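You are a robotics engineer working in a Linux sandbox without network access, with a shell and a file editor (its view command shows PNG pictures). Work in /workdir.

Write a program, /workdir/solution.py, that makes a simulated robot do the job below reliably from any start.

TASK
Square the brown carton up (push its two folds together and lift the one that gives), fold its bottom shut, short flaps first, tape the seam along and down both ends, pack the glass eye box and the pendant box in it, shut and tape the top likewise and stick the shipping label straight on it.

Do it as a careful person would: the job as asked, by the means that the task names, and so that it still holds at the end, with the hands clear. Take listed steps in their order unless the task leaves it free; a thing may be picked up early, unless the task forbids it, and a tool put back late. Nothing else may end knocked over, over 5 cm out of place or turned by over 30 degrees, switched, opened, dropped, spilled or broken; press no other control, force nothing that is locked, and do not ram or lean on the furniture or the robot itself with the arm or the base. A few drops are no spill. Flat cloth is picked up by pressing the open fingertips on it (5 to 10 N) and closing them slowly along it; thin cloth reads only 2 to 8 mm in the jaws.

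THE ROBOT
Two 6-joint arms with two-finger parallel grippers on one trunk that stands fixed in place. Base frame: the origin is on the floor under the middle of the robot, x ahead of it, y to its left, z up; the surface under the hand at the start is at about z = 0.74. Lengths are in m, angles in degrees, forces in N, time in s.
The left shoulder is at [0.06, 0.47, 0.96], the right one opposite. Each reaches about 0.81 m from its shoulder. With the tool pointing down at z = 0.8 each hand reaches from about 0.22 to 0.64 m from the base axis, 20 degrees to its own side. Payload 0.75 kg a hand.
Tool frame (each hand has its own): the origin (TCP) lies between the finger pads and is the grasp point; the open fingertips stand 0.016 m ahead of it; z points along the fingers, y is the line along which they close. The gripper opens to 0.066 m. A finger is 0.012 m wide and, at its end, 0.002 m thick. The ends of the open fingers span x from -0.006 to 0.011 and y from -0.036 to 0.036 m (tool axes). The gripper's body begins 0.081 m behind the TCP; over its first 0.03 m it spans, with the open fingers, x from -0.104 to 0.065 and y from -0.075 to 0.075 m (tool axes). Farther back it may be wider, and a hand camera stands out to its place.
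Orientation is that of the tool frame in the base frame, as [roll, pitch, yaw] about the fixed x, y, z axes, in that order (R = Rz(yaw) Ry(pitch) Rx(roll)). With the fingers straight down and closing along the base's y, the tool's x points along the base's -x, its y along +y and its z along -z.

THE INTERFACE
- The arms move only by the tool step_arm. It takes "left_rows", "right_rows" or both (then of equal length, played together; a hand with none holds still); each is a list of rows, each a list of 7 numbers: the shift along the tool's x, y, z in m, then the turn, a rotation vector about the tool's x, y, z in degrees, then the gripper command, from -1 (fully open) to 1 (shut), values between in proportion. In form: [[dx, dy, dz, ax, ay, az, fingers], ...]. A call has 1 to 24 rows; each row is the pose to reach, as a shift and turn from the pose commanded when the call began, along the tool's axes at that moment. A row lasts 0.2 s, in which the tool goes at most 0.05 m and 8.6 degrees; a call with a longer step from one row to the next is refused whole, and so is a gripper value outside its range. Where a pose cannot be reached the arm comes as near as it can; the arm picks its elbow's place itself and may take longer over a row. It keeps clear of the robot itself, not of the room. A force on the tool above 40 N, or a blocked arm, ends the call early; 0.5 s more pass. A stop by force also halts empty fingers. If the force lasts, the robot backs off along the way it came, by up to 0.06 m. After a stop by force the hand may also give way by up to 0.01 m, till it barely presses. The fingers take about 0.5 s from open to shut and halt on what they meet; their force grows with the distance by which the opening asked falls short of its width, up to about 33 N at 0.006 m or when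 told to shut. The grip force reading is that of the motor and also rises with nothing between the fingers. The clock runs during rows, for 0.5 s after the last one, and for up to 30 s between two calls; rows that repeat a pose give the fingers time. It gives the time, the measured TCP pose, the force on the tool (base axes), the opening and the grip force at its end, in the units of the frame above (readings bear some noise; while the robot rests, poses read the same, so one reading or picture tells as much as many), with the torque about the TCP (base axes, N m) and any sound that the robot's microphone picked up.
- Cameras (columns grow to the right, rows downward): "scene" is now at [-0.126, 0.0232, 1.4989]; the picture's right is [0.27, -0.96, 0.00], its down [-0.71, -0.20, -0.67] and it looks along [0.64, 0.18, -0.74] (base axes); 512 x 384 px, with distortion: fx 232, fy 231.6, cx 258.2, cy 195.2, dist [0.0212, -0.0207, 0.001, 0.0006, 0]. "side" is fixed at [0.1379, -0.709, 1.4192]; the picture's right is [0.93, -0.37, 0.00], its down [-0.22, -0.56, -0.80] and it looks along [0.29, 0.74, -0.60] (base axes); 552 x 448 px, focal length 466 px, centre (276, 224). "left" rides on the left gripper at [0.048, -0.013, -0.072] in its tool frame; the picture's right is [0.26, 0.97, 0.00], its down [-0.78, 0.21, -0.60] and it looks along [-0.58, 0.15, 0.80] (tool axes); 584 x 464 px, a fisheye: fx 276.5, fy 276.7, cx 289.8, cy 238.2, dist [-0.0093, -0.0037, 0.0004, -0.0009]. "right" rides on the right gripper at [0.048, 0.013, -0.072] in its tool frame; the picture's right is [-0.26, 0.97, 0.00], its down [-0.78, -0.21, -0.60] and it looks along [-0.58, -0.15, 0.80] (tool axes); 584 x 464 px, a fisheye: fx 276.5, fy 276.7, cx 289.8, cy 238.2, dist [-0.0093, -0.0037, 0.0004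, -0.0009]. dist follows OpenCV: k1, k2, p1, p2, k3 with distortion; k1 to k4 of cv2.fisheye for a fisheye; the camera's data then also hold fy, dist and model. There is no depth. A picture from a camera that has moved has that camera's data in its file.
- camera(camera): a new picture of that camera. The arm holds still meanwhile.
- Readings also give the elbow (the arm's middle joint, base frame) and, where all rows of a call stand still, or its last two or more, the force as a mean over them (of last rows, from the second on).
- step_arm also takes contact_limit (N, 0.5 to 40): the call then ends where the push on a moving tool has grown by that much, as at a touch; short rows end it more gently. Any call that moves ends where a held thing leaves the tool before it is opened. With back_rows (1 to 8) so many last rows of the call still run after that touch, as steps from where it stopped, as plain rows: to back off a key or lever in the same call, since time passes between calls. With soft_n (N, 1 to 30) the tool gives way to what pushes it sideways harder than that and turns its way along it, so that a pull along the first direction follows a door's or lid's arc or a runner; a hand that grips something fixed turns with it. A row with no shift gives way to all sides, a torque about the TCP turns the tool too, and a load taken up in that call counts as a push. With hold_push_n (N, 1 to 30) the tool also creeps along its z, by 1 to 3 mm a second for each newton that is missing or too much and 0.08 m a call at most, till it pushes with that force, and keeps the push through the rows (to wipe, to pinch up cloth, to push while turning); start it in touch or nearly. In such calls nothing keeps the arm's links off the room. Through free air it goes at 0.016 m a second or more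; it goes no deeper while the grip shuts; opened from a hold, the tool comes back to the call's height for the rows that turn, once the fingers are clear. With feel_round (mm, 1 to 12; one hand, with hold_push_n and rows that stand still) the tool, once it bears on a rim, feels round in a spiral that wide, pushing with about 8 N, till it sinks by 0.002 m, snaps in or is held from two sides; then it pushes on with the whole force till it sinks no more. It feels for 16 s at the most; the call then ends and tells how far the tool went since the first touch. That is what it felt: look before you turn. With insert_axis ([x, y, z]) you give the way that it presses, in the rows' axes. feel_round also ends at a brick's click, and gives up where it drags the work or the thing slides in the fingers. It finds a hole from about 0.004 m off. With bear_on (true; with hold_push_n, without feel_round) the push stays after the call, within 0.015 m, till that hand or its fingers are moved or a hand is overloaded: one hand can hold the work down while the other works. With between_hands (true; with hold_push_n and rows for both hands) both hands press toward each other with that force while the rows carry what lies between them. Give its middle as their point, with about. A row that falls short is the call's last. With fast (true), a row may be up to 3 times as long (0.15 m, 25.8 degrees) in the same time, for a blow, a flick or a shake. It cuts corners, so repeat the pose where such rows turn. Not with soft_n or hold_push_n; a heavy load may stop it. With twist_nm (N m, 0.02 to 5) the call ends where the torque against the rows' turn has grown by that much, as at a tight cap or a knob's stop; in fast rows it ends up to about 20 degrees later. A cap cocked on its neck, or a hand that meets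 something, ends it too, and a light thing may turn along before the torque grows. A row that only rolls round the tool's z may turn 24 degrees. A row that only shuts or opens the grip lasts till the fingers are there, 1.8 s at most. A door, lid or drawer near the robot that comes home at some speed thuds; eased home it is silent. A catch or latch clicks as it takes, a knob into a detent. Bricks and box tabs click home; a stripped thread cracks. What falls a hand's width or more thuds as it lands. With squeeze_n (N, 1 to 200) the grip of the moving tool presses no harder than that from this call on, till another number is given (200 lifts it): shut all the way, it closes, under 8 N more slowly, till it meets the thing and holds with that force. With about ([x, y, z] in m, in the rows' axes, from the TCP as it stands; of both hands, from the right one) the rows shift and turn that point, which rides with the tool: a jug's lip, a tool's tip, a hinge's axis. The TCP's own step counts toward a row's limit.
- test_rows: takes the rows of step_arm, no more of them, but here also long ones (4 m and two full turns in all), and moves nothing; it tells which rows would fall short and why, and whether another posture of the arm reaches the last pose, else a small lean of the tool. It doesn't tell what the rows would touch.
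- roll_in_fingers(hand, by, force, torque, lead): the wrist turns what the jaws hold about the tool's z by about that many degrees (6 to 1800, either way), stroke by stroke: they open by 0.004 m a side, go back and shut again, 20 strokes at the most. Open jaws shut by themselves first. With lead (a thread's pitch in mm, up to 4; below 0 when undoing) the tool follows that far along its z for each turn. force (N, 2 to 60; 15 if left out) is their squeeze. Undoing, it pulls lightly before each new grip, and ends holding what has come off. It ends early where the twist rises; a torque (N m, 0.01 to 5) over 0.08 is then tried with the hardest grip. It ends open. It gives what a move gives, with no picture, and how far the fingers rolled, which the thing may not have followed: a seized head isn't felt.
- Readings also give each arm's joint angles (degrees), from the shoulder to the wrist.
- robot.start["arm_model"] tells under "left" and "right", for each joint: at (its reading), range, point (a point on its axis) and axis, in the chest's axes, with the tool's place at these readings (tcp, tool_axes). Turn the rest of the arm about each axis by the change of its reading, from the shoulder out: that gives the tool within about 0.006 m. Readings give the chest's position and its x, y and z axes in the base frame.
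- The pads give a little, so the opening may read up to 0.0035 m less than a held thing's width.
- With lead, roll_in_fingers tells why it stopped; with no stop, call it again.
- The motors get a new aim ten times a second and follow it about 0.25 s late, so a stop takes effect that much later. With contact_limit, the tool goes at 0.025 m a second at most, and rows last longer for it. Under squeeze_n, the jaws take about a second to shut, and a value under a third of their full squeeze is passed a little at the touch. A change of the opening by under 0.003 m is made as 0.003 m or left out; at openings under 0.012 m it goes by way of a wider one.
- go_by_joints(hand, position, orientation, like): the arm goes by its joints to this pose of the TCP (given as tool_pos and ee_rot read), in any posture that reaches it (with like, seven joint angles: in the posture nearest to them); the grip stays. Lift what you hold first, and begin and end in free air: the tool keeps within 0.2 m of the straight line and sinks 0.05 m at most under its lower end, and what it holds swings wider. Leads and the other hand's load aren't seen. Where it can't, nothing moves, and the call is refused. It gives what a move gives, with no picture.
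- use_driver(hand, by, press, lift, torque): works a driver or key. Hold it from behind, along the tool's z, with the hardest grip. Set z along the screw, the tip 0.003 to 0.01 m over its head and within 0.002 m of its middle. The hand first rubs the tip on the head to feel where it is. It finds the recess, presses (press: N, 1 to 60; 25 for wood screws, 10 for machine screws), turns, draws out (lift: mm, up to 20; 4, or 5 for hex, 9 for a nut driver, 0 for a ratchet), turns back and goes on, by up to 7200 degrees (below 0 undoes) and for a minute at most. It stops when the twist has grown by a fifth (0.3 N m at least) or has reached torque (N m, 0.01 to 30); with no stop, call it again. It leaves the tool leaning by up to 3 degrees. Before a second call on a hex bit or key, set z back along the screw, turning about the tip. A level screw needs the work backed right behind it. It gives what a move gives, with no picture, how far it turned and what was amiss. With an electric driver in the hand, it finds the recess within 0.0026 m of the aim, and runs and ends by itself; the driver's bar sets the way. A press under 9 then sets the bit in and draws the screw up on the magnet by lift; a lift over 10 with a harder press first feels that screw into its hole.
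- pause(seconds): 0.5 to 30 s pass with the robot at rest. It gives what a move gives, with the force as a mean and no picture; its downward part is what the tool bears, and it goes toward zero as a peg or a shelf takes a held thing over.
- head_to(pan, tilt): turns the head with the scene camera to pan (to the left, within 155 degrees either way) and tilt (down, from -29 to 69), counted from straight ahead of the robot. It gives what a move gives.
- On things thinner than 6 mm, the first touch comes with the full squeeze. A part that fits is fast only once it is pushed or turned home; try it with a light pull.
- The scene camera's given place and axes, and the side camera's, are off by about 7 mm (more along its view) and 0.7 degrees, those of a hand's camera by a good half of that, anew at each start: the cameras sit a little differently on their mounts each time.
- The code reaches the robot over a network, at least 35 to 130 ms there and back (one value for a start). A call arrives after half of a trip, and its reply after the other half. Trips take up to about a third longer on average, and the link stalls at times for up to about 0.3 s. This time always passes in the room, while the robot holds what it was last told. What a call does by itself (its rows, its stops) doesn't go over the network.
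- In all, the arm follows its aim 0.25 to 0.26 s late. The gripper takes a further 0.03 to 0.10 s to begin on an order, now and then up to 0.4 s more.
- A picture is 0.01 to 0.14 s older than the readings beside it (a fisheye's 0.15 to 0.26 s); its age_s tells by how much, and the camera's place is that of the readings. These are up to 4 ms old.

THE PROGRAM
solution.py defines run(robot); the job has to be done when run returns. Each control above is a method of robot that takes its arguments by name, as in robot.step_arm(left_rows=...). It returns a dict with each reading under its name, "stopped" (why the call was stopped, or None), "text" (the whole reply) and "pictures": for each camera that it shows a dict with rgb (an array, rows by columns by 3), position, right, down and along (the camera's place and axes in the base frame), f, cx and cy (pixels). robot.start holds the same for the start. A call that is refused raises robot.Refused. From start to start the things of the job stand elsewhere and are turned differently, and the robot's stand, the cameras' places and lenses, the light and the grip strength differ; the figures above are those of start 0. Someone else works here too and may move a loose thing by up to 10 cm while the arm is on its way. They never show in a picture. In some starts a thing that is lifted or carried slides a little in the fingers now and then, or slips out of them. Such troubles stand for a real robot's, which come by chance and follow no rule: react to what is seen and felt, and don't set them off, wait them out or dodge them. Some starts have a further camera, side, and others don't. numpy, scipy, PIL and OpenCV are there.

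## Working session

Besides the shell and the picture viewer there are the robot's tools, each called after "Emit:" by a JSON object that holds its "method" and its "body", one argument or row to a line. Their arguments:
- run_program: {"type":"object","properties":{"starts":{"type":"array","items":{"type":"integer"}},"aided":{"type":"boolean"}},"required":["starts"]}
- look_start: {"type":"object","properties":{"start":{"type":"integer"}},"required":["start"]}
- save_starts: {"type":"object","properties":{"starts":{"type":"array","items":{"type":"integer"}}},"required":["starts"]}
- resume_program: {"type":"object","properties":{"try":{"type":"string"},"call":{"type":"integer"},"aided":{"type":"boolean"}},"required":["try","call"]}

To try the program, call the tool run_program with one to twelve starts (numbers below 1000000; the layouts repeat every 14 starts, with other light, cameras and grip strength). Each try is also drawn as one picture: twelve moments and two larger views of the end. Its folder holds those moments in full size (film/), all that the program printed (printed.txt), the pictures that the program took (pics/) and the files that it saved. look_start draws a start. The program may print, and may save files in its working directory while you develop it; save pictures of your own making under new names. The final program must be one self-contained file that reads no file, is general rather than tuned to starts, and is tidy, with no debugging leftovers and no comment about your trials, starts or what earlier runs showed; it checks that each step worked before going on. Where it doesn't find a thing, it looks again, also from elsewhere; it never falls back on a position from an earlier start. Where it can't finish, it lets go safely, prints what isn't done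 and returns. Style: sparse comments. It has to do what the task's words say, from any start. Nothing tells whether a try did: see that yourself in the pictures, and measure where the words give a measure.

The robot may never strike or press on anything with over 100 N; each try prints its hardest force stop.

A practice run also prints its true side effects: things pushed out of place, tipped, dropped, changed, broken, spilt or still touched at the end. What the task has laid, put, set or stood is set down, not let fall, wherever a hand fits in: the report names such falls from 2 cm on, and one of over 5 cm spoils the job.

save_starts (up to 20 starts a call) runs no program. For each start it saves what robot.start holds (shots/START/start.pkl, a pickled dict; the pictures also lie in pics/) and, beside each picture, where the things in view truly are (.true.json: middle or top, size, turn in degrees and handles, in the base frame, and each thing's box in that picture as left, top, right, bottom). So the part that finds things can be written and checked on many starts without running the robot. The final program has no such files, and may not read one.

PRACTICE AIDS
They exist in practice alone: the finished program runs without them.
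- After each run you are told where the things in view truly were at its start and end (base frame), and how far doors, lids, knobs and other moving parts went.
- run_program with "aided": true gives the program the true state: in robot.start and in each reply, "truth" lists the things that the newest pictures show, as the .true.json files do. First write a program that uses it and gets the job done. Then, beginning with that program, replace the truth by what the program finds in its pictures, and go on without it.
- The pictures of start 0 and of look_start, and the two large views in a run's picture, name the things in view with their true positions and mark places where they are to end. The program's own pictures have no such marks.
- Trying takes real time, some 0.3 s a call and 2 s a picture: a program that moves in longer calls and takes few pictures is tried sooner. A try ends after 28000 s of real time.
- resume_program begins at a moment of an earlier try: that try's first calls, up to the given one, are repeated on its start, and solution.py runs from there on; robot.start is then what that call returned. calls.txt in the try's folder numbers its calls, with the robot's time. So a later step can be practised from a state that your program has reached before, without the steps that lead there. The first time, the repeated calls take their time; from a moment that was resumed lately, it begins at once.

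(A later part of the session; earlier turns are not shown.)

```bash
cd /workdir; cmp solution.py tmp/final_117.py && echo same; sed -n 1,560p src/e_job.py
```

```text
same

# ---------------------------------------------------------------- the job

PARK = {h: (np.array([0.30, 0.33 * s, 1.05]), tool(-35 * s, 10), OPEN) for h, s in SIDE.items()}
FOLD_SPOT, FOLD_AZ = (0.39, -0.08), -88
TAPE_SPOT, TAPE_AZ = (0.375, -0.075), -43.5
FLIP_SPOT = (0.395, -0.095)
PACK_SPOT = (0.37, -0.06)
VIEWPOINTS = [(39, 43, 50, 8, 68, -143), (81, 45, 58, -62, 76, -112), (68, 12, 115, -91, 32, -67), (66, 32, 68, 0, 80, 36),
              (37, 16, 109, 81, 45, 39), (29, 38, 72, 61, 81, 42), (70, 35, 65, -4, 61, 101), (36, 47, 45, 35, 66, 148)]
GAZES = (0, 48), (0, 48), (-25, 48), (25, 48), (0, 62)
LOOKOUTS = (0.48, 0.22), (0.3, 0.12), (0.42, 0.5)
AJAR = jaws(0.052)
WALL_DIP, TOP_DIP = 38, 75
BESIDE = 0.165, 0.035, 52
DABS = -0.04, -0.036, -0.032, -0.028, -0.024, -0.008, 0.003
LABEL_ASIDE = 0.045
GUN_SQUEEZE, ROLLER_PRESS = 18, 0.013
PACK_TILT, BOX_BITE, BOX_SQUEEZE = 26, 0.006, 11
ON_WALL, ON_TOP = HALF_LONG + CARD / 2 + ROLLER, CARD / 2 + ROLLER


def both(poses):
    """Turns a list of poses for both hands into a list for each hand."""
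    return {hand: [pose[hand] for pose in poses] for hand in SIDE}


class Job:
    def __init__(self, robot):
        self.rig = Rig(robot)
        self.eyes = Eyes(self.rig)
        self.carton, self.things = None, {}
        self.ground, self.push = dict.fromkeys(SIDE, 0.0), 22
        self.armed, self.load = False, None
        self.gun_home, self.gun_is_out = None, False
        self.box_taken_at = None

    def persist(self, action, recover, tries=4):
        """Does something; after trouble it clears up and does it again."""
        for attempt in range(tries):
            try:
                if attempt:
                    recover()
                return action()
            except Trouble as trouble:
                if attempt == tries - 1:
                    raise
                print(f'{trouble}; trying again')

    # ------------------------------------------------------------ looking

    def find(self, name, guesses, **search):
        for gaze in GAZES:
            self.rig.turn_head(*gaze)
            thing = self.eyes.find(guesses, **search)
            if thing is not None:
                return thing
        raise Trouble(f'the {name} is not to be seen')

    def look(self, **flaps):
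        self.carton = self.find('carton', [self.carton.with_flaps(**flaps)])
        return self.carton

    def check_folded(self, **flaps):
        folded = self.carton.with_flaps(**flaps)
        self.carton = self.find('carton', [folded, *(folded.with_flaps(**{name: 25}) for name in flaps)])
        if min(self.carton.flaps[name] for name in flaps) < 60:
            raise Trouble('a flap has sprung up')
        return self.carton

    def look_all_over(self, name):
        """Finds a thing wherever it may have fallen, also from above if the head does not see it."""
        guesses, search = self.things[name].tumbled(), dict(reach=0.3, turns=range(-90, 90, 9))
        with suppress(Trouble):
            self.things[name] = self.find(name, guesses, **search)
            return
        hand = 'right' if guesses[0].at(0, 0, 0)[1] < 0 else 'left'
        for x, y in LOOKOUTS:
            spot = np.array([x, y * SIDE[hand], 1.1])
            self.travel(**{hand: (spot, tool(heading(spot - shoulder(hand)), 12), OPEN)})
            self.rig.pause(0.5)
            below = spot + 0.1 * unit(spot - shoulder(hand))
            thing = self.eyes.find([guess.moved((below - guess.at(0, 0, 0))[:2], 0) for guess in guesses], hand, **search)
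            if thing is not None:
                self.things[name] = thing
                return self.park(hand)
        raise Trouble(f'the {name} is not to be seen')

    def hover(self, poses, by_way_of=None):
        """Goes to poses(carton), and follows the carton if it is moved meanwhile."""
        for _ in range(3):
            before = self.carton
            if by_way_of:
                self.travel(**by_way_of(before))
                self.rig.line(**poses(before))
            else:
                self.travel(**poses(before))
            if not has_moved(before, self.look()):
                return self.carton
        raise Trouble('the carton does not stay put')

    def close_in(self, name, hand, reach, near):
        """Nears a thing in two stages and looks with that hand's camera after each; begins again if it is moved."""
        for _ in range(4):
            reach()
            if seen := self.eyes.confirm(self.things[name], hand):
                self.things[name] = seen
                near()
                if self.eyes.confirm(seen, hand):
                    return
            self.rig.shift(hand, 0.06 * Z)
            self.park(hand)
            self.look_all_over(name)
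        raise Trouble(f'the {name} does not stay put')

    def survey(self):
        """Finds the flat carton, calibrates the arms and the scene camera on it, and finds the other things."""
        rig, eyes = self.rig, self.eyes
        rig.travel(**PARK)
        flat = Carton(np.array([0.41, 0, TABLE + HALF_WIDE + CARD / 2]), -90, 90).with_shear(FLAT)
        self.carton = flat = self.find('carton', [flat], reach=0.25, turns=range(-48, 49, 6))
        views = [eyes.view()]
        for hand, arm in rig.arms.items():
            swing = -SIDE[hand] * heading(flat.centre - shoulder(hand)) - 55
            for q in VIEWPOINTS:
                rig.travel(**{hand: arm.pose(q + swing * np.eye(6)[0])})
                rig.pause(0.5)
                views.append(eyes.view(hand))
            rig.travel(**{hand: PARK[hand]})
            if has_moved(flat, self.look(), 0.006):
                raise Trouble('the carton was moved')
        cals, self.carton = calibrate(views, flat)
        eyes.head = cals['scene']
        for hand, arm in rig.arms.items():
            arm.recalibrate(cals[hand])
        self.things = {'tape gun': Gun(np.array([0.5, -0.36, GUN_HEIGHT]), np.eye(3)), 'label': Feeder(np.array([0.5, 0.2]), 0, LABEL),
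                       **{name: Block(np.array([0.42, 0.2]), 0, *BOXES[name]) for name in BOXES}}
        for name, guess in self.things.items():
            self.things[name] = self.find(name, [guess], reach=0.25, turns=range(-90, 90, 9))

    # ------------------------------------------------------------ keeping clear

    def gaps(self, hand, poses, skip=None):
        """From each part of the things to the hand, with the gun if it has it, at each of these poses."""
        loaded = hand == 'right' and self.load is not None
        load = self.load if loaded else np.empty((0, 3))
        points = np.array([np.vstack([hand_points(p, R, grip), p + load @ R.T]) for p, R, grip in poses])
        things = [thing for name, thing in self.things.items() if name not in (skip, self.load is not None and 'tape gun')]
        panels = [PLATFORM, *(panel for thing in (self.carton, *things) for panel in thing.panels())]
        gaps = [box_distance(points, *panel).min(1) for panel in panels]
        return np.array(gaps + [points[..., 2].min(1) - TABLE - 0.015] * loaded)

    def room(self, hand, poses, skip=None):
        return self.gaps(hand, poses, skip).min(0)

    def detour(self, hand, target):
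        """Where a long move has to start and end in order to pass over the things."""
        arm = self.rig.arms[hand]
        ends = arm.complete(), arm.complete(*target)
        wanted = np.minimum(self.room(hand, ends), 0.03) - 0.005
        best = -np.inf, ends
        for lifts in sorted(product((0, 0.06, 0.12, 0.2), repeat=2), key=sum):
            vias = [arm.complete(p + lift * Z, R, grip) for (p, R, grip), lift in zip(ends, lifts)]
            start, end = (arm.joints(p, R) for p, R, _ in vias)
            if min(joint_margin(start), joint_margin(end)) < (4 if any(lifts) else 0):
                continue
            way = [(mix(p, via[0], t), via[1], grip) for (p, _, grip), via in zip(ends, vias) for t in (0.3, 0.6, 1)]
            way += [(*arm.pose(mix(start, end, t)), ends[1][2]) for t in np.linspace(0, 1, 16)]
            needed = [min(0.025, *(gap + 0.2 * np.linalg.norm(p - end[0]) for gap, end in zip(wanted, ends))) for p, _, _ in way]
            best = max(best, ((self.room(hand, way) - needed).min(), vias), key=lambda option: option[0])
            if best[0] >= 0:
                break
        self.note('detour', hand[0], int(1000 * max(best[0], -1)), *[int(100.1 * (v[0][2] - e[0][2])) for v, e in zip(best[1], ends)])
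        return best[1]

    def travel(self, **targets):
        rig = self.rig
        vias = {hand: self.detour(hand, target) for hand, target in targets.items()}
        if rising := {h: first for h, (first, _) in vias.items() if first[0][2] > rig.arms[h].p[2]}:
            rig.line(**rising)
        rig.travel(**{h: last for h, (_, last) in vias.items()})
        if sinking := {h: target for h, target in targets.items() if target[0][2] < rig.arms[h].p[2]}:
            rig.line(**sinking)

    def carry_gun(self, pose):
        """Takes the gun to this pose, or over it, no higher than is needed to pass the things."""
        rig, lifts = self.rig, []
        rig.resync('right')
        way = rig.joint_ways(0.5, right=pose)['right']
        for p, R, grip in way:
            lifts.append(next((z for z in np.arange(0, 0.25, 0.01) if self.room('right', [(p + z * Z, R, grip)]) > 0.028), 0.25))
        lifts = [max(lift - 0.014 * abs(i - j) for j, lift in enumerate(lifts)) for i in range(len(lifts))]
        self.note('lifts', *np.int32(1000 * np.array(lifts[::3])))
        rig.shift('right', lifts[0] * Z, step=0.016)
        rig.play({'right': [(p + lift * Z, R, grip) for (p, R, grip), lift in zip(way, lifts)]})

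    def bend_wrist(self, hand, up):
        arm = self.rig.arms[hand]
        if arm.wrist_up != up:
            self.travel(**{hand: arm.pose(np.array([25, -15, 115, 0, 16 if up else -16, 0.0]))})
            self.rig.cross_wrist(hand)

    def park(self, *hands):
        for hand in hands:
            self.bend_wrist(hand, up=False)
        self.travel(**{hand: PARK[hand] for hand in hands})

    def withdraw(self, *hands):
        """Lets go, backs away and parks."""
        rig = self.rig
        for hand in hands:
            arm = rig.arms[hand]
            rig.move(hand, (None, None, min(arm.grip, AJAR) if arm.width > 0.0008 else None), hold=3, squeeze_n=200)
        with suppress(Trouble):
            rig.line(0.012, **{hand: (rig.arms[hand].p - 0.05 * rig.arms[hand].R[:, 2] + 0.01 * Z,) for hand in hands})
        self.park(*hands)

    # ------------------------------------------------------------ squaring up and turning over

    def square_up(self):
        """Pushes the folds together, the left one on its lower wall and the right one on its upper, and lifts the right one."""
        rig, start = self.rig, self.carton.shear

        def squared(angle):
            """While it opens, the carton moves to the right so that the left hand can lean out of its way."""
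            carton = self.carton.with_shear(90)
            t, (x, y, _) = np.clip((angle - max(start, 25)) / 40, 0, 1), carton.centre
            return carton.moved(t * np.array([np.clip(x, 0.36, 0.42) - x, np.clip(-0.17 - y, -0.11, 0)]), t * (-90 - carton.az))

        def place(hand, u, z, force, angle):
            Q = rot(Z, squared(angle).az)
            p = np.array([*squared(angle).centre[:2], TABLE]) + Q @ [u, -0.008, z + self.ground[hand]]
            return p + rig.arms[hand].give(p, SIDE[hand] * force * Q[:, 0]), Q

        def left(u, z, force=0.0, tilt=12, angle=0):
            p, Q = place('left', u, z, force, angle)
            return by_tip(p, Q @ tool(0, tilt), SHUT)

        def right(u, z, force=0.0, angle=0):
            """One finger against the edge of the fold and the other just above the upper wall."""
            p, Q = place('right', u, z, force, angle)
            R = Q @ rot(Z, 30) @ rot(X, 17) @ tool(180, 0)
            return p - R @ [-0.0035, 0.033, 0.016], R, OPEN

        def fold(angle):
            return np.array([0.107 + 0.184 * cos(angle) + 0.004 * sin(angle), 0.184 * sin(angle) - 0.0065])

        def opened(angle):
            force = np.interp(angle, (9, 18, 40, 60), (self.push, 15, 6, 3))
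            z = np.interp(angle, (12, 20, 50, 76, 90), (-0.002, 0.005, 0.009, 0.011, 0.016))
            return dict(left=left(-0.1125, z, force, np.interp(angle, (35, 90), (12, 56)), angle), right=right(*fold(angle), force, angle))

        def span():
            return (rig.right.tip() - rig.left.tip()) @ self.carton.R[:, 0]

        if start < 7:
            self.ground = dict.fromkeys(SIDE, 0.0)
            self.hover(lambda _: dict(left=left(-0.121, 0.05, tilt=3), right=right(0.305, 0.05)))
            rig.line(left=left(-0.121, 0.025, tilt=3), right=right(0.305, 0.025))
            rig.line(step=0.008, left=left(-0.121, 0.008, tilt=3), right=right(0.305, 0.008))
            self.ground = {hand: rig.touch_down(hand) - pose[0][2] for hand, pose in (('left', left(0, 0, tilt=3)), ('right', right(0, 0)))}
            rig.line(step=0.008, left=left(-0.119, 0.001, tilt=6), right=right(0.303, 0.001))
            rig.line(step=0.004, left=left(-0.1125, 0), right=right(0.291, 0))
            if self.carton.centre[0] < 0.34:  # out from under the robot's deck
                rig.line(step=0.004, left=left(-0.1125, 0.001, 7), right=right(0.291, 0.001, 7))
                self.carton = self.carton.placed((0.36, self.carton.centre[1]), self.carton.az)
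                rig.line(step=0.005, left=left(-0.1125, 0.001, 7), right=right(0.291, 0.001, 7))
            rig.line(step=0.004, left=left(-0.1125, -0.002, 9), right=right(0.291, 0, 9))
            flat = span()
            rig.move('right', right(0.29, 0.016, 9), step=0.003)
            rig.line(step=0.003, hold=3, **opened(7))
            rig.play(both([opened(angle) for angle in np.arange(8, 25, 1.5)]))
            self.note('span', round(1000 * (flat - span()), 1))
            if flat - span() < 0.01:
                rig.play(both([opened(angle) for angle in np.arange(22, 1, -2)]))
                rig.line(step=0.006, left=left(-0.119, 0.004), right=right(0.303, 0.004))
                self.push += 3
                raise Trouble('the carton did not open')
        else:
            self.hover(lambda _: dict(left=left(-0.122, 0.06), right=right(*fold(start) + [0.018, 0.06])))
            rig.line(step=0.012, left=left(-0.122, 0.005), right=right(*fold(start) + [0.018, 0]))
            rig.line(step=0.004, **opened(start))
        rig.play(both([opened(angle) for angle in np.arange(25.5 if start < 7 else start, 90.1, 1.5)]))
        rig.line(step=0.003, left=left(-0.116, 0.011, 0, 56, 90), right=right(0.111, 0.1667, 0, 90))
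        rig.shift('left', [0, 0.013, 0.003], step=0.002)
        rig.shift('left', [0, 0.025, 0.06])
        rig.shift('left', [0, 0.06, 0.08])
        self.carton = squared(90)
        if self.look().shear < 60:
            raise Trouble('the carton fell flat again')

    def near_flaps(self, carton, grip, bend=0, back=0.0):
        return {h: carton.pinch(name, -bend, 0.05, -18, grip, back, 0.07) for h, name in zip(SIDE, 'LR')}

    def take_near_flaps(self, *hands):
        rig = self.rig

        def poses(carton, back=0.0):
            return {h: pose for h, pose in self.near_flaps(carton, AJAR, back=back).items() if h in hands}

        carton = self.hover(lambda carton: poses(carton, 0.05), lambda carton: poses(carton.raised(0.12), 0.06))
        rig.line(step=0.01, **poses(carton))
        rig.pinch(*hands)

    def set_creases(self):
        """Holds the carton folded past square for a while, so that it does not spring back flat."""
        rig = self.rig
        self.take_near_flaps('left')
        rig.shift('right', self.carton.R @ [0.05, 0.004, 0], step=0.006)
        rig.shift('right', self.carton.R @ [0.04, 0.09, 0])
        self.take_near_flaps('right')
        self.look()
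        self.carton = carton = self.carton.with_shear(90).raised(0.008)
        square = self.near_flaps(carton, SHUT)
        rig.line(step=0.004, **square)

        def folded(shear):
            inward = carton.R[:, 0] * HALF_LONG * (1 - sin(shear))
            return dict(left=(square['left'][0] + inward - 2 * HALF_LONG * cos(shear) * Z,), right=(square['right'][0] - inward,))

        way = [folded(shear) for shear in np.arange(90, 141, 5)]
        rig.play(both(way))
        rig.pause(12)
        rig.play(both(way[::-1]))
        rig.check_hold('flap', 0.0008, 0.012, *SIDE)
        self.look()

    def stand_up(self, spot, az):
        """Turns the end that the hands hold upward."""
        rig, carton = self.rig, self.carton
        below = WALL / 2 + (CARD / 2 if carton.far_end_shut else FLAP)
        carton = replace(carton, centre=np.array([*carton.centre[:2], TABLE + HALF_WIDE + 0.02]))
        rig.line(step=0.005, **self.near_flaps(carton, SHUT))
        way = [self.near_flaps(now, SHUT) for now in carton.way_to(FLIP_SPOT, -90)]
        for t in np.linspace(0, 1, 25)[1:]:
            pitch = 90 * (1 - t)
            height = TABLE + 0.02 + below * cos(pitch) + HALF_WIDE * sin(pitch)
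            now = replace(carton, centre=np.array([*mix(FLIP_SPOT, spot, t), height]), pitch=pitch, az=mix(-90, az, t))
            way.append(self.near_flaps(now, SHUT, 42 * min(1, 1.5 * t)))
        rig.play(both(way))
        now.centre[2] = TABLE + below
        rig.line(step=0.005, **self.near_flaps(now, SHUT, 42))
        rig.line(**self.near_flaps(now, SHUT, 24))
        rig.line(hold=2, **self.near_flaps(now, AJAR, 22))
        self.carton = now
        self.look(L=-21, R=-21)

    def erect(self):
        """Brings the flat carton to stand square, bottom up."""
        def attempt():
            if self.carton.pitch:
                if self.carton.shear < 62:
                    self.square_up()
                self.set_creases()
                self.stand_up(FOLD_SPOT, FOLD_AZ)

        def recover():
            self.withdraw(*SIDE)
            lying = Carton(np.array([*self.carton.centre[:2], TABLE + HALF_WIDE + CARD / 2]), -90, 90)
            standing = Carton(np.array([*lying.centre[:2], TABLE + WALL / 2 + FLAP]), -90).with_flaps(L=-15, R=-15)
            self.carton = self.find('carton', [standing, *(lying.with_shear(s) for s in (FLAT, 18, 36, 56, 78))], reach=0.2)

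        self.persist(attempt, recover, 5)

    def flip(self):
        """Squeezes the end walls between the fingertips and lays the carton down, open end toward the robot."""
        rig, carton = self.rig, self.carton

        def hands(carton, gap):
            return {h: by_tip(carton.at(-s * (HALF_LONG + CARD / 2 + gap), -0.055, -WALL / 2),
                              carton.R @ rot(X, 45) @ tool(90 - 90 * s, 90), OPEN) for h, s in SIDE.items()}

        for hand in SIDE:
            self.bend_wrist(hand, up=True)
        carton = self.hover(lambda carton: hands(carton, 0.025), lambda carton: hands(carton.raised(0.12), 0.025))
        rig.line(step=0.006, **hands(carton, -0.012))
        way = [hands(carton.raised(0.02 * t), -0.012) for t in (0.25, 0.5, 0.75, 1)]
        for t in np.linspace(0, 1, 25)[1:]:
            height = TABLE + 0.02 + (WALL / 2 + FLAP) * cos(90 * t) + HALF_WIDE * sin(90 * t)
            now = replace(carton, centre=np.array([*mix(carton.centre[:2], FLIP_SPOT, t), height]), pitch=-90 * t)
            way.append(hands(now, -0.012))
        rig.play(both(way))
        now.centre[2] = TABLE + HALF_WIDE
        rig.line(step=0.005, **hands(now, -0.012))
        rig.line(step=0.008, **hands(now, 0.025))
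        self.carton = Carton(now.centre, now.az, 90, far_end_shut=True)
        rig.line(**{h: (arm.p + [0, 0.03 * SIDE[h], 0.17],) for h, arm in rig.arms.items()})
        self.park(*SIDE)
        self.look()

    def turn_over(self):
        """Stands the carton on its taped bottom."""
        rig = self.rig

        def attempt():
            if not self.carton.far_end_shut:
                self.slide_to(TAPE_SPOT, -90)
                self.park(*SIDE)
                self.flip()
            if self.carton.pitch:
                self.take_near_flaps(*SIDE)
                self.stand_up(PACK_SPOT, -90)
                rig.line(**{h: (arm.p - 0.06 * arm.R[:, 2] + [-0.02, 0.01 * SIDE[h], 0],) for h, arm in rig.arms.items()})
                self.park(*SIDE)

        def recover():
            self.withdraw(*SIDE)
            xy = self.carton.centre[:2]
            upside_down = Carton(np.array([*xy, TABLE + WALL / 2 + FLAP]), -90, flaps=dict.fromkeys(FLAPS, 90.0))
            self.carton = self.find('carton', [
                *(upside_down.moved((0, 0), by) for by in (0, 60, 120)),
                Carton(np.array([*xy, TABLE + HALF_WIDE + CARD / 2]), -90, 90, far_end_shut=True),
                Carton(np.array([*xy, TABLE + WALL / 2 + CARD / 2]), -90, far_end_shut=True).with_flaps(L=-15, R=-15)], reach=0.2)

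        self.persist(attempt, recover)

    # ------------------------------------------------------------ folding

    def fold_short_flaps(self):
        rig = self.rig

        def hands(carton, left, right, grip, back=0.0):
            return dict(left=carton.pinch('L', left, 0.03, 0, grip, back), right=carton.pinch('R', right, 0.04, 36, grip, back))

        def around(carton, back=0.0):
            return hands(carton, carton.flaps['L'], carton.flaps['R'], AJAR, back)

        def take():
            if any(np.linalg.norm(rig.arms[h].p - pose[0]) > 0.08 for h, pose in around(self.carton).items()):
                self.hover(lambda carton: around(carton, 0.06))
            rig.line(step=0.015, **around(self.carton))
            rig.pinch(*SIDE)

        self.persist(take, lambda: (self.withdraw(*SIDE), self.look()))
        carton = self.carton.placed(FOLD_SPOT, FOLD_AZ)
        rig.line(step=0.01, **hands(carton.raised(0.003), -28, -22, SHUT))
        rig.line(**hands(carton.raised(-0.002), -30, -22, SHUT))
        rig.play({'right': [hands(carton, -30, t, SHUT)['right'] for t in (*np.linspace(-22, 46, 14), *np.linspace(46, 22, 6))]})
        rig.grip(hold=2, right=AJAR)
        rig.shift('right', -0.06 * rig.right.R[:, 2])
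        self.carton = carton
        carton = self.look(L=-30, R=20)

        def on_right(angle):
            rest = (95 - angle) / 75
            return carton.push('R', angle, 0.07, 0.016, carton.R @ rot(Y, min(95 - angle, 22)) @ tool(-90, 1 + 12 * rest))

        def on_left(angle):
            return carton.push('L', angle, 0.078 - 0.028 * max(0, angle / 95), 0.008, carton.R @ tool(0, 48))

        rig.move('right', carton.push('R', 22, 0.19, 0.016, rig.right.R, AJAR, 0.04))
        rig.travel(right=carton.push('R', 22, 0.15, 0.016, on_right(20)[1], SHUT, 0.04))
        rig.follow('right', [on_right(t) for t in np.linspace(0, 66, 10)])
        carton = self.look(R=64)

        # Half shut, the right flap backs the carton against the push on the left one.
        rig.move('left', carton.pinch('L', -21, 0.03, 0, AJAR), hold=2)
        rig.shift('left', 0.02 * Y - 0.05 * rig.left.R[:, 2])
        rig.move('left', carton.push('L', -21, 0.13, 0.008, on_left(0)[1], off=0.03))
        rig.follow('left', [on_left(t) for t in np.linspace(-42, 55, 13)])
        carton = self.look(L=50)
        rig.play(both([dict(left=on_left(mix(55, 95, t)), right=on_right(mix(66, 95, t))) for t in np.linspace(0.1, 1, 8)]))
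        carton = self.check_folded(L=85, R=94)

        # The right hand spreads its fingers over both flaps.
        way = []
        for t in np.linspace(0, 1, 8):
            R = carton.R @ rot(Y, 7 * np.sqrt(abs(sin(180 * t)))) @ tool(-90, 1 + 11 * t)
            way.append(by_tip(carton.at(0.036, 0.016, -0.008) - R[:, 1] * 0.033 * t, R, 1 - 2 * t))
        rig.follow('right', way + way[-1:] * 2)
        rig.shift('left', carton.R @ [-0.04, 0, 0.03])
        rig.shift('left', carton.R @ [-0.04, 0, 0.04])
        self.look(L=90, R=95)

    def crease(self, hand, name, pinch, angle):
        """Bends a flap in a pinch, which leaves the light carton where it is, and lets it go at rest."""
        rig, start = self.rig, self.carton.flaps[name]

        def take():
            rig.travel(**{hand: pinch(start, AJAR, 0.05)})
            rig.move(hand, pinch(start, AJAR), step=0.012)
            rig.pinch(hand)

        self.persist(take, lambda: (rig.grip(**{hand: AJAR}), rig.move(hand, pinch(start, AJAR, 0.05)), self.look()))
        way = (*np.arange(start, angle, 4.5), *[angle] * 4, *np.arange(angle, 0.55 * angle, -5))
        rig.play({hand: [pinch(t, SHUT) for t in way]})
        rig.move(hand, pinch(angle / 2, AJAR), hold=2)
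        rig.move(hand, pinch(angle / 2, AJAR, 0.055))
        return self.look(**{name: angle / 2})

    def fold_long_flaps(self):
        rig = self.rig
        carton = self.crease('left', 'F', lambda t, grip, back=0.0: self.carton.pinch('F', t, -0.089, 70, grip, back, 0.07), 78)

        def near(angle):
            rest = (90 - angle) / 90
            return carton.R @ rot(X, 8 * rest) @ tool(0, 42 + 8 * rest)

        rig.travel(left=carton.push('F', 18, 0.075, -0.135, near(18), AJAR))
        rig.follow('left', [carton.push('F', t, 0.07, -0.075, near(t)) for t in np.linspace(18, 98, 14)])
        carton = self.look(F=90)

        def far_pinch(angle, grip, back=0.0):
            p, R, _ = self.carton.pinch('K', angle, 0.076, -9, grip, back, 0.078)
            return p, R @ rot(Z, 180), grip

        rig.move('right', by_tip(carton.at(0.035, 0.016, 0.03), carton.R @ rot(Y, 12) @ tool(-90, 8), SHUT), step=0.015)
        rig.move('right', by_tip(carton.at(0.08, 0.02, 0.125), carton.R @ rot(Y, 25) @ tool(-110, 0)))
        carton = self.crease('right', 'K', far_pinch, 57)

        def far(angle):
            rest = (90 - angle) / 90
            return carton.R @ rot(X, -14 * rest) @ tool(180, 22 + 16 * rest)

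        rig.move('right', carton.push('K', 8, 0.135, 0.075, far(8), AJAR))
        rig.follow('right', [carton.push('K', t, 0.075 - 0.012 * t / 90, 0.066, far(t)) for t in np.linspace(8, 97, 16)])
        carton = self.look(K=90)

        # The right hand spreads its fingers over the seam, and the left one takes its place.
        way = []
        for t in np.linspace(0, 1, 8):
            R = carton.R @ rot(X, -8 * np.sqrt(abs(sin(180 * t)))) @ tool(180, 22 + 13 * t)
            way.append(by_tip(carton.at(0.07, 0.033, -0.005) + R[:, 1] * 0.033 * t, R, 1 - 2 * t))
        rig.follow('right', way + way[-1:] * 2)
        self.seat()
        self.check_folded(F=90, K=90)

    # ------------------------------------------------------------ turning the shut carton

    def holder(self, height, tilt=5):
        """The open left hand astride the seam."""
        return by_tip(self.carton.at(-0.074, 0, height), self.carton.R @ tool(40, tilt), OPEN)

    def seat(self):
        rig = self.rig
        if np.linalg.norm(rig.left.p - self.holder(0)[0]) > 0.08:
            self.hover(lambda _: dict(left=self.holder(0.03)))
        else:
            rig.move('left', (rig.left.true_pose()[0] + 0.018 * Z,))
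            rig.resync('left')
            self.look()
        rig.move('left', self.holder(0.018))
        rig.press('left', self.holder(-0.004), 0.011)

    def drag(self, spot, az, force):
        """Takes the carton along between both hands."""
        rig, carton = self.rig, self.carton
        goal = carton.placed(spot, az)
        count = 1 + int(max(abs(az - carton.az) / 3.5, np.linalg.norm(goal.centre - carton.centre) / 0.008))
        way = []
        for t in [*np.arange(1, count + 1) / count, 1, 1]:
            Q, poses = rot(Z, t * (az - carton.az)), {}
            for hand, arm in rig.arms.items():
                offset = Q @ (arm.p - carton.centre)
                p = mix(carton.centre, goal.centre, t) + offset
                motion = goal.centre - carton.centre + np.radians(az - carton.az) * np.cross(Z, offset)
                poses[hand] = p + arm.give(p, min(1, t * count / 3) * force * unit(motion)), Q @ arm.R
            way.append(poses)
        rig.play(both(way))
        self.carton = goal
```

```bash
cd /workdir; sed -n 560,1089p src/e_job.py
```

```text
        self.carton = goal
        return self.look()

    def to_tape_spot(self):
        rig = self.rig
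        rig.shift('right', self.carton.R @ [0.02, 0, 0.05])
        self.travel(right=self.carton.on_wall(90, -0.06, 0.025, 0.07))
        rig.move('right', self.carton.on_wall(90, -0.06, 0.02))
        rig.move('right', self.carton.on_wall(90, -0.06, 0), step=0.01)
        for _ in range(3):
            if self.drag(TAPE_SPOT, TAPE_AZ, 4).az > TAPE_AZ - 2.5:
                break
            rig.line(left=(rig.left.true_pose()[0] - 0.011 * Z,), right=self.carton.on_wall(90, -0.06, 0))
        rig.line(left=(rig.left.true_pose()[0] - 0.011 * Z,), right=self.carton.on_wall(90, -0.06, 0.02))
        rig.shift('right', 0.07 * Z)
        self.look()

    def slide_to(self, spot, az):
        """Turns the taped carton in strokes, its corners between the open hands."""
        rig = self.rig

        def hands(carton, toward, gap, lift=0.0, squeeze=0.0):
            poses = {}
            for hand, side in (('left', toward), ('right', toward + 180)):
                p, R, grip = carton.on_corner(side, gap, lift)
                poses[hand] = p + rig.arms[hand].give(p, squeeze * carton.R @ rot(Z, side) @ X), R, grip
            return poses

        def plan(carton):
            """Which corners to take, and how far to turn them."""
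            todo = az - carton.az
            facing = wrap(carton.az + 45, 90, -79 - 4 * np.sign(todo))
            return facing - carton.az, np.clip(facing + todo, -128, -30) - facing

        def stroke():
            toward, angle = plan(self.carton)
            self.travel(**hands(replace(self.carton, az=-135), 45, 0.04, 0.07))
            carton = self.hover(lambda carton: hands(carton, toward, 0.025, 0.06))
            rig.line(**hands(carton, toward, 0.02))
            rig.line(step=0.008, **hands(carton, toward, 0, squeeze=5))
            todo = az - carton.az
            way = [carton, *carton.way_to(spot, carton.az + (angle if abs(todo - angle) > 6 else todo + 1.5 * np.sign(todo)))]
            rig.play(both([hands(now, toward, 0, squeeze=5) for now in way + way[-1:]]))
            rig.line(step=0.012, **hands(way[-1], toward, 0.02))
            rig.line(**hands(way[-1], toward, 0.025, 0.06))
            self.carton = way[-1]
            self.look()

        def recover():
            self.withdraw(*SIDE)
            self.carton = self.find('carton', [self.carton.moved((0, 0), by) for by in (0, -60, 60)], reach=0.2)

        for _ in range(7):
            if abs(az - self.carton.az) < 4 and np.linalg.norm(self.carton.centre[:2] - spot) < 0.012:
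                break
            self.persist(stroke, recover)
        else:
            raise Trouble('the carton does not turn')
        self.carton.az = wrap(self.carton.az, 180, -70)

    def half_turn(self):
        self.slide_to(TAPE_SPOT, TAPE_AZ - 180)
        self.park('right')
        self.seat()

    # ------------------------------------------------------------ taping

    def gun_grasp(self, gun, lift=0.0, grip=None):
        p = gun.at(*GUN_GRIP)
        tilts = [t for t in range(26, -1, -2) if all(
            joint_margin(q := self.rig.right.joints(p + z * Z, tool(gun.yaw, t))) > 8 and q[4] > 12 for z in (0, 0.14))]
        if not tilts:
            raise Trouble('the tape gun is out of reach')
        return p + lift * Z, tool(gun.yaw, tilts[0]), grip

    def lies_handy(self, gun):
        with suppress(Trouble):
            poses = [self.gun_grasp(gun, lift, AJAR) for lift in (0, 0.05, 0.1)]
            return not gun.flipped and abs(wrap(gun.yaw - 10)) < 90 and self.room('right', poses, 'tape gun').min() > 0.015
        return False

    def grip_gun(self, p, R, _=None):
        """Grips lightly, so that the gun can swing in the jaws."""
        self.rig.settle('right', (p + 0.04 * Z, R))
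        self.rig.settle('right', (p, R), step=0.01)
        self.rig.move('right', (None, None, SHUT), hold=7, squeeze_n=GUN_SQUEEZE)
        self.check_gun()

    def check_gun(self):
        self.rig.check_hold('tape gun', 0.012, 0.035, 'right')

    def take_gun(self):
        rig = self.rig
        if self.gun_is_out and not self.lies_handy(self.things['tape gun']):
            self.fetch_gun()
        self.close_in('tape gun', 'right', lambda: self.travel(right=self.gun_grasp(self.things['tape gun'], 0.14, AJAR)),
                      lambda: rig.settle('right', self.gun_grasp(self.things['tape gun'], 0.07)))
        gun = self.things['tape gun']
        self.grip_gun(*self.gun_grasp(gun))
        if not self.gun_is_out and (self.gun_home is None or has_moved(self.gun_home, gun, 0.03)):
            self.gun_home = gun
        self.armed, self.gun_is_out, self.load = True, True, surface(hanging_gun(np.zeros(3), np.eye(3)))
        droop = TABLE - (rig.right.p + self.load @ rig.right.R.T)[:, 2].min()
        rig.shift('right', 0.04 * Z, step=0.008)
        rig.shift('right', (droop + 0.015) * Z, step=0.012, hold=2)
        rig.move('right', (), hold=2, squeeze_n=200)
        self.check_gun()

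    def put_gun_back(self):
        rig, gun = self.rig, self.gun_home
        self.carry_gun(self.gun_grasp(gun, 0.07))
        rig.move('right', self.gun_grasp(gun, 0.07), step=0.016)
        self.check_gun()
        rig.move('right', self.gun_grasp(gun), step=0.01)
        self.check_gun()
        self.release_gun()
        self.gun_is_out = False

    def return_gun(self):
        if self.gun_is_out and not self.armed:
            self.take_gun()
        if self.armed:
            self.put_gun_back()

    def release_gun(self):
        self.rig.grip(hold=2, right=AJAR)
        self.armed, self.load, self.things['tape gun'] = False, None, self.gun_home
        self.rig.shift('right', 0.14 * Z, step=0.02, squeeze_n=200)

    def fetch_gun(self):
        """Hangs a fallen gun up by the end of its handle and lays it down near where it belongs, right side up."""
        rig, arm, gun = self.rig, self.rig.right, self.things['tape gun']
        spot = self.gun_home.moved((min(0, 0.47 - self.gun_home.centre[0]), 0), 0)

        def grasp(lift):
            return gun.at(*GUN_TAIL * (1, 1, 0)) + (lift + GUN_TAIL[2]) * Z, tool(gun.yaw + way[0], way[1]), OPEN

        def hung():
            p = grasp(0)[0] - shoulder('right')
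            return shoulder('right') + [*p[:2] * min(1, 0.47 / np.hypot(*p[:2])), 0.11], tool(gun.yaw + way[0], 0), None

        def laying(rise):
            tail = spot.at(*GUN_TAIL) + 0.008 * Z + GUN_HANG * rot(Z, spot.yaw + way[2]) @ [1 - cos(rise), 0, sin(rise)]
            back = (way[0] + 180 * gun.flipped) % 360
            return tail, tool(spot.yaw + way[2] + back, (5 + 0.35 * rise) * cos(back)), None

        def merit(option):
            nonlocal way
            way = option
            taking = [grasp(lift) for lift in (0, 0.05, 0.1)]
            poses = [*taking, hung(), (laying(85)[0], laying(0)[1]), *map(laying, (85, 45, 0))]
            margin = min(joint_margin(arm.joints(*arm.complete(*pose)[:2])) for pose in poses)
            if margin < 2:
                return -np.inf
            return min(margin, 10) + 1000 * min(self.room('right', taking, 'tape gun').min(), 0.02) - 0.05 * abs(way[1]) - 0.05 * abs(way[2])

        way = max(product((0, 180), range(-40, 41, 10), (0, -20, 20)), key=merit)
        self.note('fetch', way, merit(way))
        if merit(way) < 0:
            raise Trouble('the tape gun lies out of reach')
        self.travel(right=grasp(0.1))
        self.grip_gun(*grasp(0))
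        rig.move('right', hung(), step=0.014, hold=2)
        self.load = box_points((-0.06, -0.06, 0.05), (0.06, 0.06, GUN_HANG), 0.03)
        rig.move('right', (), hold=2, squeeze_n=200)
        self.peek('hung')
        self.check_gun()
        p, R, _ = laying(85)
        self.carry_gun((p, laying(0)[1]))
        rig.move('right', (arm.p, R), swing=3)
        self.peek('lean')
        rig.move('right', (p,), step=0.008)
        self.peek('touch')
        rig.play({'right': [laying(rise) for rise in (*range(83, 0, -3), 0, 0)]}, squeeze_n=GUN_SQUEEZE)
        self.peek('laid')
        self.release_gun()
        self.park('right')
        self.look_all_over('tape gun')
        if not self.lies_handy(self.things['tape gun']):
            raise Trouble('the tape gun does not lie right')

    def disarm(self):
        """Puts the gun back if the hand still has it, or else finds where it lies."""
        rig = self.rig
        if self.armed and 0.012 < rig.right.width < 0.035:
            rig.shift('right', [0, -0.03, 0.08], step=0.012, squeeze_n=200)
            self.put_gun_back()
        else:
            self.armed, self.load = False, None
            self.withdraw('right')
            self.look_all_over('tape gun')

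    def roller(self, u, w, dip):
        """The right hand's pose with the roller's axle at (u, w) over the seam and the gun dipping by `dip`."""
        R = self.carton.R @ rot(Y, 180 - dip) @ rot(X, 90) @ GUN_IN_HAND.T
        sag = mix(self.sag[WALL_DIP], self.sag[TOP_DIP], (dip - WALL_DIP) / (TOP_DIP - WALL_DIP))
        return self.carton.at(u, 0, w) - R @ self.nose - sag, R, SHUT

    def roll(self, *corners, step=0.008):
        way = []
        for a, b in zip((self.corner, *corners), corners):
            count = 1 + int(max(np.hypot(a[0] - b[0], a[1] - b[1]) / step, abs(a[2] - b[2]) / 2.5))
            way += [self.roller(*mix(a, b, i / count)) for i in range(1, count + 1)]
        self.corner = corners[-1]
        self.rig.play({'right': way})
        self.check_gun()
        return self.rig.heard

    def roller_reached(self):
        p, R = self.rig.right.true_pose()
        return (p + R @ self.nose - self.carton.centre) @ self.carton.R[:, 0]

    def weigh_gun(self):
        """Notes how far the roller hangs off its aim."""
        arm = self.rig.right
        p, R = arm.true_pose()
        self.sag[self.corner[2]] = p - arm.p + (R - arm.R) @ self.nose
        self.roll(self.corner)

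    def bring_gun(self):
        rig = self.rig
        self.nose, self.sag = ROLLER_IN_HAND, dict.fromkeys((WALL_DIP, TOP_DIP), -0.012 * Z)
        self.corner = BESIDE
        self.carry_gun(self.roller(*BESIDE))
        rig.move('right', self.roller(*BESIDE), step=0.012)
        self.roll((0.12, 0.075, TOP_DIP), step=0.012)
        self.roll((0.09, 0.05, TOP_DIP))
        if has_moved(self.carton, self.look()):
            raise Trouble('the carton was moved')
        p, R = rig.right.true_pose()
        gun = self.eyes.held_gun(hanging_gun(p, R))
        if gun is None:
            raise Trouble('the tape gun hangs askew')
        self.nose = R.T @ (gun.at(*GUN_ROLLER) - p)
        self.weigh_gun()
        self.roll((ON_WALL + 0.028, 0.035, 55), (ON_WALL + 0.02, -0.03, WALL_DIP), step=0.014)

    def dab(self, w, wall):
        """Taps the roller on the end wall, since rolling up it would twist the gun out of the jaws."""
        self.roll((wall + 0.014, self.corner[1], WALL_DIP), (wall + 0.014, w, WALL_DIP), step=0.014)
        heard = self.roll((wall - 0.017, w, WALL_DIP), step=0.02)
        self.peek('press')
        return heard

    def roll_on_top(self, to, unloaded):
        """Rolls along the seam, bearing down harder if the arm has given way too little for the tape to stick."""
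        u, w, dip = self.corner
        w -= 1.3 * np.clip(ROLLER_PRESS - (self.rig.right.rise() - unloaded), 0, 0.005)
        self.note('PRESS', round(1000 * (self.rig.right.rise() - unloaded), 1), round(1000 * (ON_TOP - w), 1))
        return self.roll((u - 0.003, w, dip), (to, w, dip))

    def lay_tape(self, twist):
        """Lays a strip from halfway down the right end wall to past the middle of the seam; it rips as it is laid."""
        rig, (lowest, *heights) = self.rig, DABS
        self.roll((ON_WALL + 0.012, lowest - 0.006, WALL_DIP), (ON_WALL + 0.005, lowest, WALL_DIP), step=0.012)
        self.weigh_gun()
        heard, wall = self.dab(lowest, ON_WALL - 0.009), self.roller_reached()
        if 'rip' not in heard + ''.join(self.dab(w, wall) for w in heights):
            raise Trouble('the tape did not take on the end wall')
        self.sag[TOP_DIP] = self.sag[TOP_DIP] + twist * self.carton.R[:, 1]
        clear, landing, above = wall + 0.013, self.roller_reached() - 0.02, ON_TOP + 0.012
        heard = self.roll((clear, self.corner[1], WALL_DIP), (clear, above, 50), (landing, above, 70))
        self.peek('hop')
        unloaded = rig.right.rise()
        heard += self.roll((landing, ON_TOP - 0.014, TOP_DIP))
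        self.peek('down')
        heard += self.roll_on_top(0.025, unloaded)
        self.peek('top')
        if self.roller_reached() > 0.042 or 'rip' not in heard:
            raise Trouble('the tape did not come over the rim')
        rig.shift('left', self.carton.R @ [-0.01, 0, 0.03])
        rig.shift('left', self.carton.R @ [-0.12, 0, 0.06])
        heard += self.roll_on_top(-0.03, unloaded)
        cut = self.roll((-0.03, ON_TOP + 0.01, TOP_DIP), (0.01, 0.05, TOP_DIP), (0.10, 0.06, TOP_DIP), step=0.012)
        if 'snap' in heard or 'snap' not in cut:
            raise Trouble('the tape did not tear off where it should')
        self.roll(BESIDE, step=0.014)

    def check_tape(self):
        """Looks for the strip on the seam and on the end wall; it is redder than the card beside it."""
        carton = self.look()
        self.travel(right=(carton.at(0.15, 0, 0.05), carton.R @ tool(180, 22), OPEN))
        self.rig.pause(0.5)
        view = self.eyes.view('right')
        self.note('TAPEVIEW', self.rig.robot.n)
        if view is None: return

        def redness(u, w, asides):
            rgb = view.read(view.pixels([carton.at(u + by, v, w + by) for v in asides for by in (-0.002, 0, 0.002)]))
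            return np.median(rgb[:, 0] / (rgb[:, 1] + 0.01))

        places = [(u, CARD / 2) for u in (0.01, 0.05, 0.09)] + [(HALF_LONG + CARD / 2, w) for w in (-0.012, -0.025)]
        gains = [redness(*place, (-0.009, -0.006, 0.006, 0.009)) / redness(*place, (-0.055, -0.045, 0.045, 0.055)) for place in places]
        self.note('GAINS', *np.round(gains, 2))
        if np.less(gains, (1.1, 1.1, 1.1, 1.06, 1.04)).any():
            raise Trouble('the tape does not cover the seam and the end')

    def tape_half(self):
        twists = cycle((0.003, -0.002, 0.009))  # how far the taps may turn the roller off the seam

        def attempt():
            self.take_gun()
            self.bring_gun()
            self.lay_tape(next(twists))
            self.persist(self.return_gun, self.disarm, 5)
            self.check_tape()

        def recover():
            self.disarm()
            self.look()
            if has_moved(self.carton, self.carton.placed(TAPE_SPOT, TAPE_AZ)) or abs(self.carton.az - TAPE_AZ) > 6:
                self.seat()
                self.to_tape_spot()
            self.seat()

        self.persist(attempt, recover, 8)

    # ------------------------------------------------------------ packing

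    def pick_box(self, name):
        """Takes a box across its width, leaning the hand away from whatever stands close by."""
        rig = self.rig

        def grasp(way, lift=0.0):
            box, (flip, lean, tilt, along) = self.things[name], way
            Q = rot(Z, box.yaw + flip) @ rot(X, lean)
            p = box.at(0, 0, box.size[2] - BOX_BITE) + along * Q[:, 0] + 0.004 * sin(lean) * Q[:, 1]
            return p + lift * Z + min(lift, 0.03) * (Q[:, 2] - Z), Q @ tool(0, tilt), OPEN

        def merit(way):
            poses = [grasp(way, z) for z in (0, 0.02, 0.04, 0.07, 0.11, 0.16, 0.22)]
            if min(joint_margin(rig.left.joints(*rig.left.complete(*pose)[:2])) for pose in poses) < 5:
                return -1
            crowding = (np.maximum(0.016 - self.gaps('left', poses, name).min(1), 0) ** 2).sum() / 0.012
            return -crowding - 0.0003 * abs(way[1]) - 0.0003 * abs(way[2] - PACK_TILT) - 0.1 * abs(way[3] - 0.008)

        def reach():
            nonlocal way
            way = max(product((0, 180), (-14, -7, 0, 7, 14), (18, PACK_TILT, 34), (-0.008, 0.008)), key=merit)
            self.note(way, merit(way))
            self.travel(left=grasp(way, 0.22))
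            rig.move('left', grasp(way, 0.07))

        way = None
        self.close_in(name, 'left', reach, lambda: rig.settle('left', grasp(way, 0.04)))
        rig.settle('left', grasp(way, 0.03))
        rig.settle('left', grasp(way), step=0.008)
        rig.move('left', (None, None, SHUT), hold=7, squeeze_n=BOX_SQUEEZE)
        self.check_box(name)
        self.box_taken_at = rig.left.p, rig.left.R
        rig.shift('left', 0.03 * Z, step=0.008)
        rig.shift('left', 0.19 * Z, step=0.025)
        self.check_box(name)
        return way[3]

    def put_box_back(self):
        rig = self.rig
        if self.box_taken_at and rig.left.width > 0.04:
            p, R = self.box_taken_at
            rig.shift('left', max(0, p[2] + 0.22 - rig.left.p[2]) * Z, step=0.015)
            rig.travel(left=(p + 0.22 * Z, R))
            rig.move('left', (p + 0.002 * Z,), step=0.012)
            rig.grip(left=OPEN)
            rig.shift('left', 0.06 * Z, step=0.015)
        self.box_taken_at = None

    def check_box(self, name):
        width = self.things[name].size[1]
        self.rig.check_hold(name, width - 0.01, width + 0.006, 'left')

    def put_box_in(self, name, slot, lean):
        rig, along = self.rig, self.pick_box(name)
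        height, ahead = self.things[name].size[2] - BOX_BITE, min(0.015, along + 0.017)

        def inside(lift, ahead):
            R = self.carton.R @ rot(Y, -lean) @ tool(90, PACK_TILT)
            return self.carton.at(slot, ahead, height + lift - WALL + 0.027 * sin(lean)), R

        carton = self.look()
        rig.travel(left=(carton.at(-0.04, along, 0.17), carton.R @ tool(90, PACK_TILT)))
        self.hover(lambda _: dict(left=inside(0.2, along)))
        rig.settle('left', inside(0.2, along))
        self.check_box(name)
        rig.move('left', inside(0.15, along), step=0.012)
        rig.move('left', inside(0.13, ahead), step=0.012)
        rig.move('left', inside(0.02, ahead), step=0.012)
        rig.move('left', inside(0.002, ahead), step=0.005)
        rig.grip(left=OPEN)
        self.box_taken_at = None
        rig.move('left', inside(0.14, ahead), step=0.015)
        rig.move('left', self.over_carton(), squeeze_n=200)
        self.snap()

    def over_carton(self):
        return self.carton.at(-0.06, 0, 0.16), self.carton.R @ tool(90, PACK_TILT), OPEN

    def is_packed(self, name):
        self.rig.pause(0.5)
        view, box = self.eyes.view('left'), self.things[name]
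        if view is None: return self.rig.left.grip == OPEN
        level = [self.carton.at(u, v, 0.045 - WALL) for u in np.arange(-0.1, 0.1, 0.004) for v in np.arange(-0.088, 0.088, 0.004)]
        seen = has_colour(view.read(view.pixels(level)), box.colour).sum() * 0.004 ** 2 / (box.size[0] * box.size[1])
        self.note('PACKED', self.rig.robot.n, round(seen, 2))
        return seen > 0.15

    def pack(self, name, slot, lean):
        def attempt():
            if name in self.things:
                self.put_box_in(name, slot, lean)
                if not self.is_packed(name):
                    raise Trouble(f'the {name} is not in the carton')
                del self.things[name]

        def recover():
            self.put_box_back()
            self.withdraw('left')
            self.hover(lambda _: dict(left=self.over_carton()))
            if self.is_packed(name):
                del self.things[name]
            else:
                self.park('left')
                self.look_all_over(name)

        self.persist(attempt, recover, 5)

    # ------------------------------------------------------------ labelling

    def take_label(self):
        """Pinches the end of the label that sticks out of the feeder and peels it off."""
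        rig = self.rig

        def pinch(back, lift, grip=jaws(0.022)):
            feeder = self.things['label']
            return feeder.at(-LABEL[0] / 2 - back, 0, LABEL[2] + lift), tool(feeder.yaw, 73, -90), grip

        def attempt():
            self.bend_wrist('left', up=True)
            self.travel(left=pinch(0.04, 0.12))
            rig.settle('left', pinch(0.035, 0.007))
            rig.settle('left', pinch(0.001, 0.004), step=0.006)
            rig.grip(hold=4, left=SHUT)
            rig.move('left', pinch(0.006, 0.02, SHUT), step=0.005)
            rig.move('left', pinch(0.04, 0.05, SHUT), step=0.008)
            rig.move('left', pinch(0.07, 0.15, SHUT), step=0.012)
            rig.travel(left=self.holding_label(0.13))
            view = self.eyes.view()
            if view is None: return
            spots = [self.things['label'].at(x, y, LABEL[2]) for x, y in product(np.linspace(-0.02, 0.04, 9), np.linspace(-0.035, 0.035, 9))]
            white = has_colour(view.read(view.pixels(spots)), 'white').mean()
            self.note('FEEDER', self.rig.robot.n, round(white, 2))
            if white > 0.3:
                raise Trouble('the label is still on the feeder')

        def look_for_it():
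            self.park(*SIDE)
            self.look()
            self.things['label'] = self.find('label', [self.things['label']])

        look_for_it()
        self.persist(attempt, look_for_it)

    def holding_label(self, height, grip=SHUT, back=0.0):
        u = LABEL[0] / 2 - np.sqrt(LABEL[0] ** 2 - min(height, 0.06) ** 2) - back
        tilt = 62 if grip != SHUT else np.interp(height, (0.008, 0.04), (62, 73))
        return self.carton.at(u, LABEL_ASIDE, height + 0.002), self.carton.R @ tool(0, tilt, -90), grip

    def stick_label(self):
        """Lays the label along the far flap, free end first, and presses it down all over."""
        rig, carton, holding = self.rig, self.look(), self.holding_label

        def pressing(u, height, aside=0.0):
            return by_tip(carton.at(u, LABEL_ASIDE + aside, height), carton.R @ tool(90, 10), jaws(0.022))

        rig.settle('left', holding(0.07))
        rig.play({'left': [holding(height) for height in np.linspace(0.07, 0.01, 15)]})
        rig.travel(right=pressing(0.032, 0.06))
        rig.move('right', pressing(0.032, 0.015))
        rig.press('right', pressing(0.032, -0.003), 0.007)
        ajar = jaws(0.014)
        rig.grip(left=ajar)
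        rig.move('left', holding(0.014, ajar, 0.02), step=0.004)
        rig.move('left', holding(0.03, ajar, 0.05), step=0.008)
        rig.move('left', holding(0.16, ajar, 0.07))
        self.park('left')
        depth = (rig.right.p - pressing(0, 0)[0])[2]
        spots = [(0.034 * u, 0.028 * v) for u, v in ((1, 0), (0, 0), (-1, 0), (-1, 1), (0, 1), (1, 1), (1, 0), (1, -1), (0, -1), (-1, -1))]
        rig.play({'right': [pressing(u, height, aside) for u, aside in spots
                            for height in (0.012, 0.012, 0.002, depth, depth, depth, 0.002, 0.012)]})
        rig.shift('right', 0.1 * Z)
        self.park('right')
        self.snap()
        self.check_label()

    def check_label(self):
        carton, view = self.look(), self.eyes.view()
        if view is None: return
        grid = np.array(list(product(np.arange(-0.09, 0.09, 0.002), np.arange(-0.03, 0.08, 0.002))))
        white = grid[has_colour(view.read(view.pixels([carton.at(u, v, CARD / 2) for u, v in grid])), 'white')]
        if len(white) < 600:
            raise Trouble('the label is not on the carton')
        angle = cv2.minAreaRect(np.float32(1000 * white))[2]
        self.note('LABEL', len(white), angle)
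        if abs(wrap(angle, 90)) > 12:
            raise Trouble('the label lies askew')

    def let_go(self):
        """Sets down what the hands hold and takes them clear."""
        with suppress(Trouble):
            self.put_box_back()
        with suppress(Trouble):
            if self.armed:
                self.disarm()
        with suppress(Trouble):
            self.withdraw(*SIDE)

    def steps(self):
        def shut_and_tape(end):
            return [(f'folding the {end} shut', self.fold_short_flaps),
                    (f'folding the {end} shut', self.fold_long_flaps),
                    *((f'taping the {end}', step) for step in (self.to_tape_spot, self.tape_half, self.half_turn, self.tape_half))]

        return [('squaring the carton up', lambda: self.persist(self.survey, lambda: None)),
                ('squaring the carton up', self.erect),
                *shut_and_tape('bottom'),
                ('packing the boxes', self.turn_over),
                ('packing the boxes', lambda: self.pack('glass eye box', 0.04, 16)),
                ('packing the boxes', lambda: self.pack('pendant box', -0.03, 0)),
                *shut_and_tape('top'),
                ('sticking the label on', self.take_label),
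                ('sticking the label on', self.stick_label)]
```

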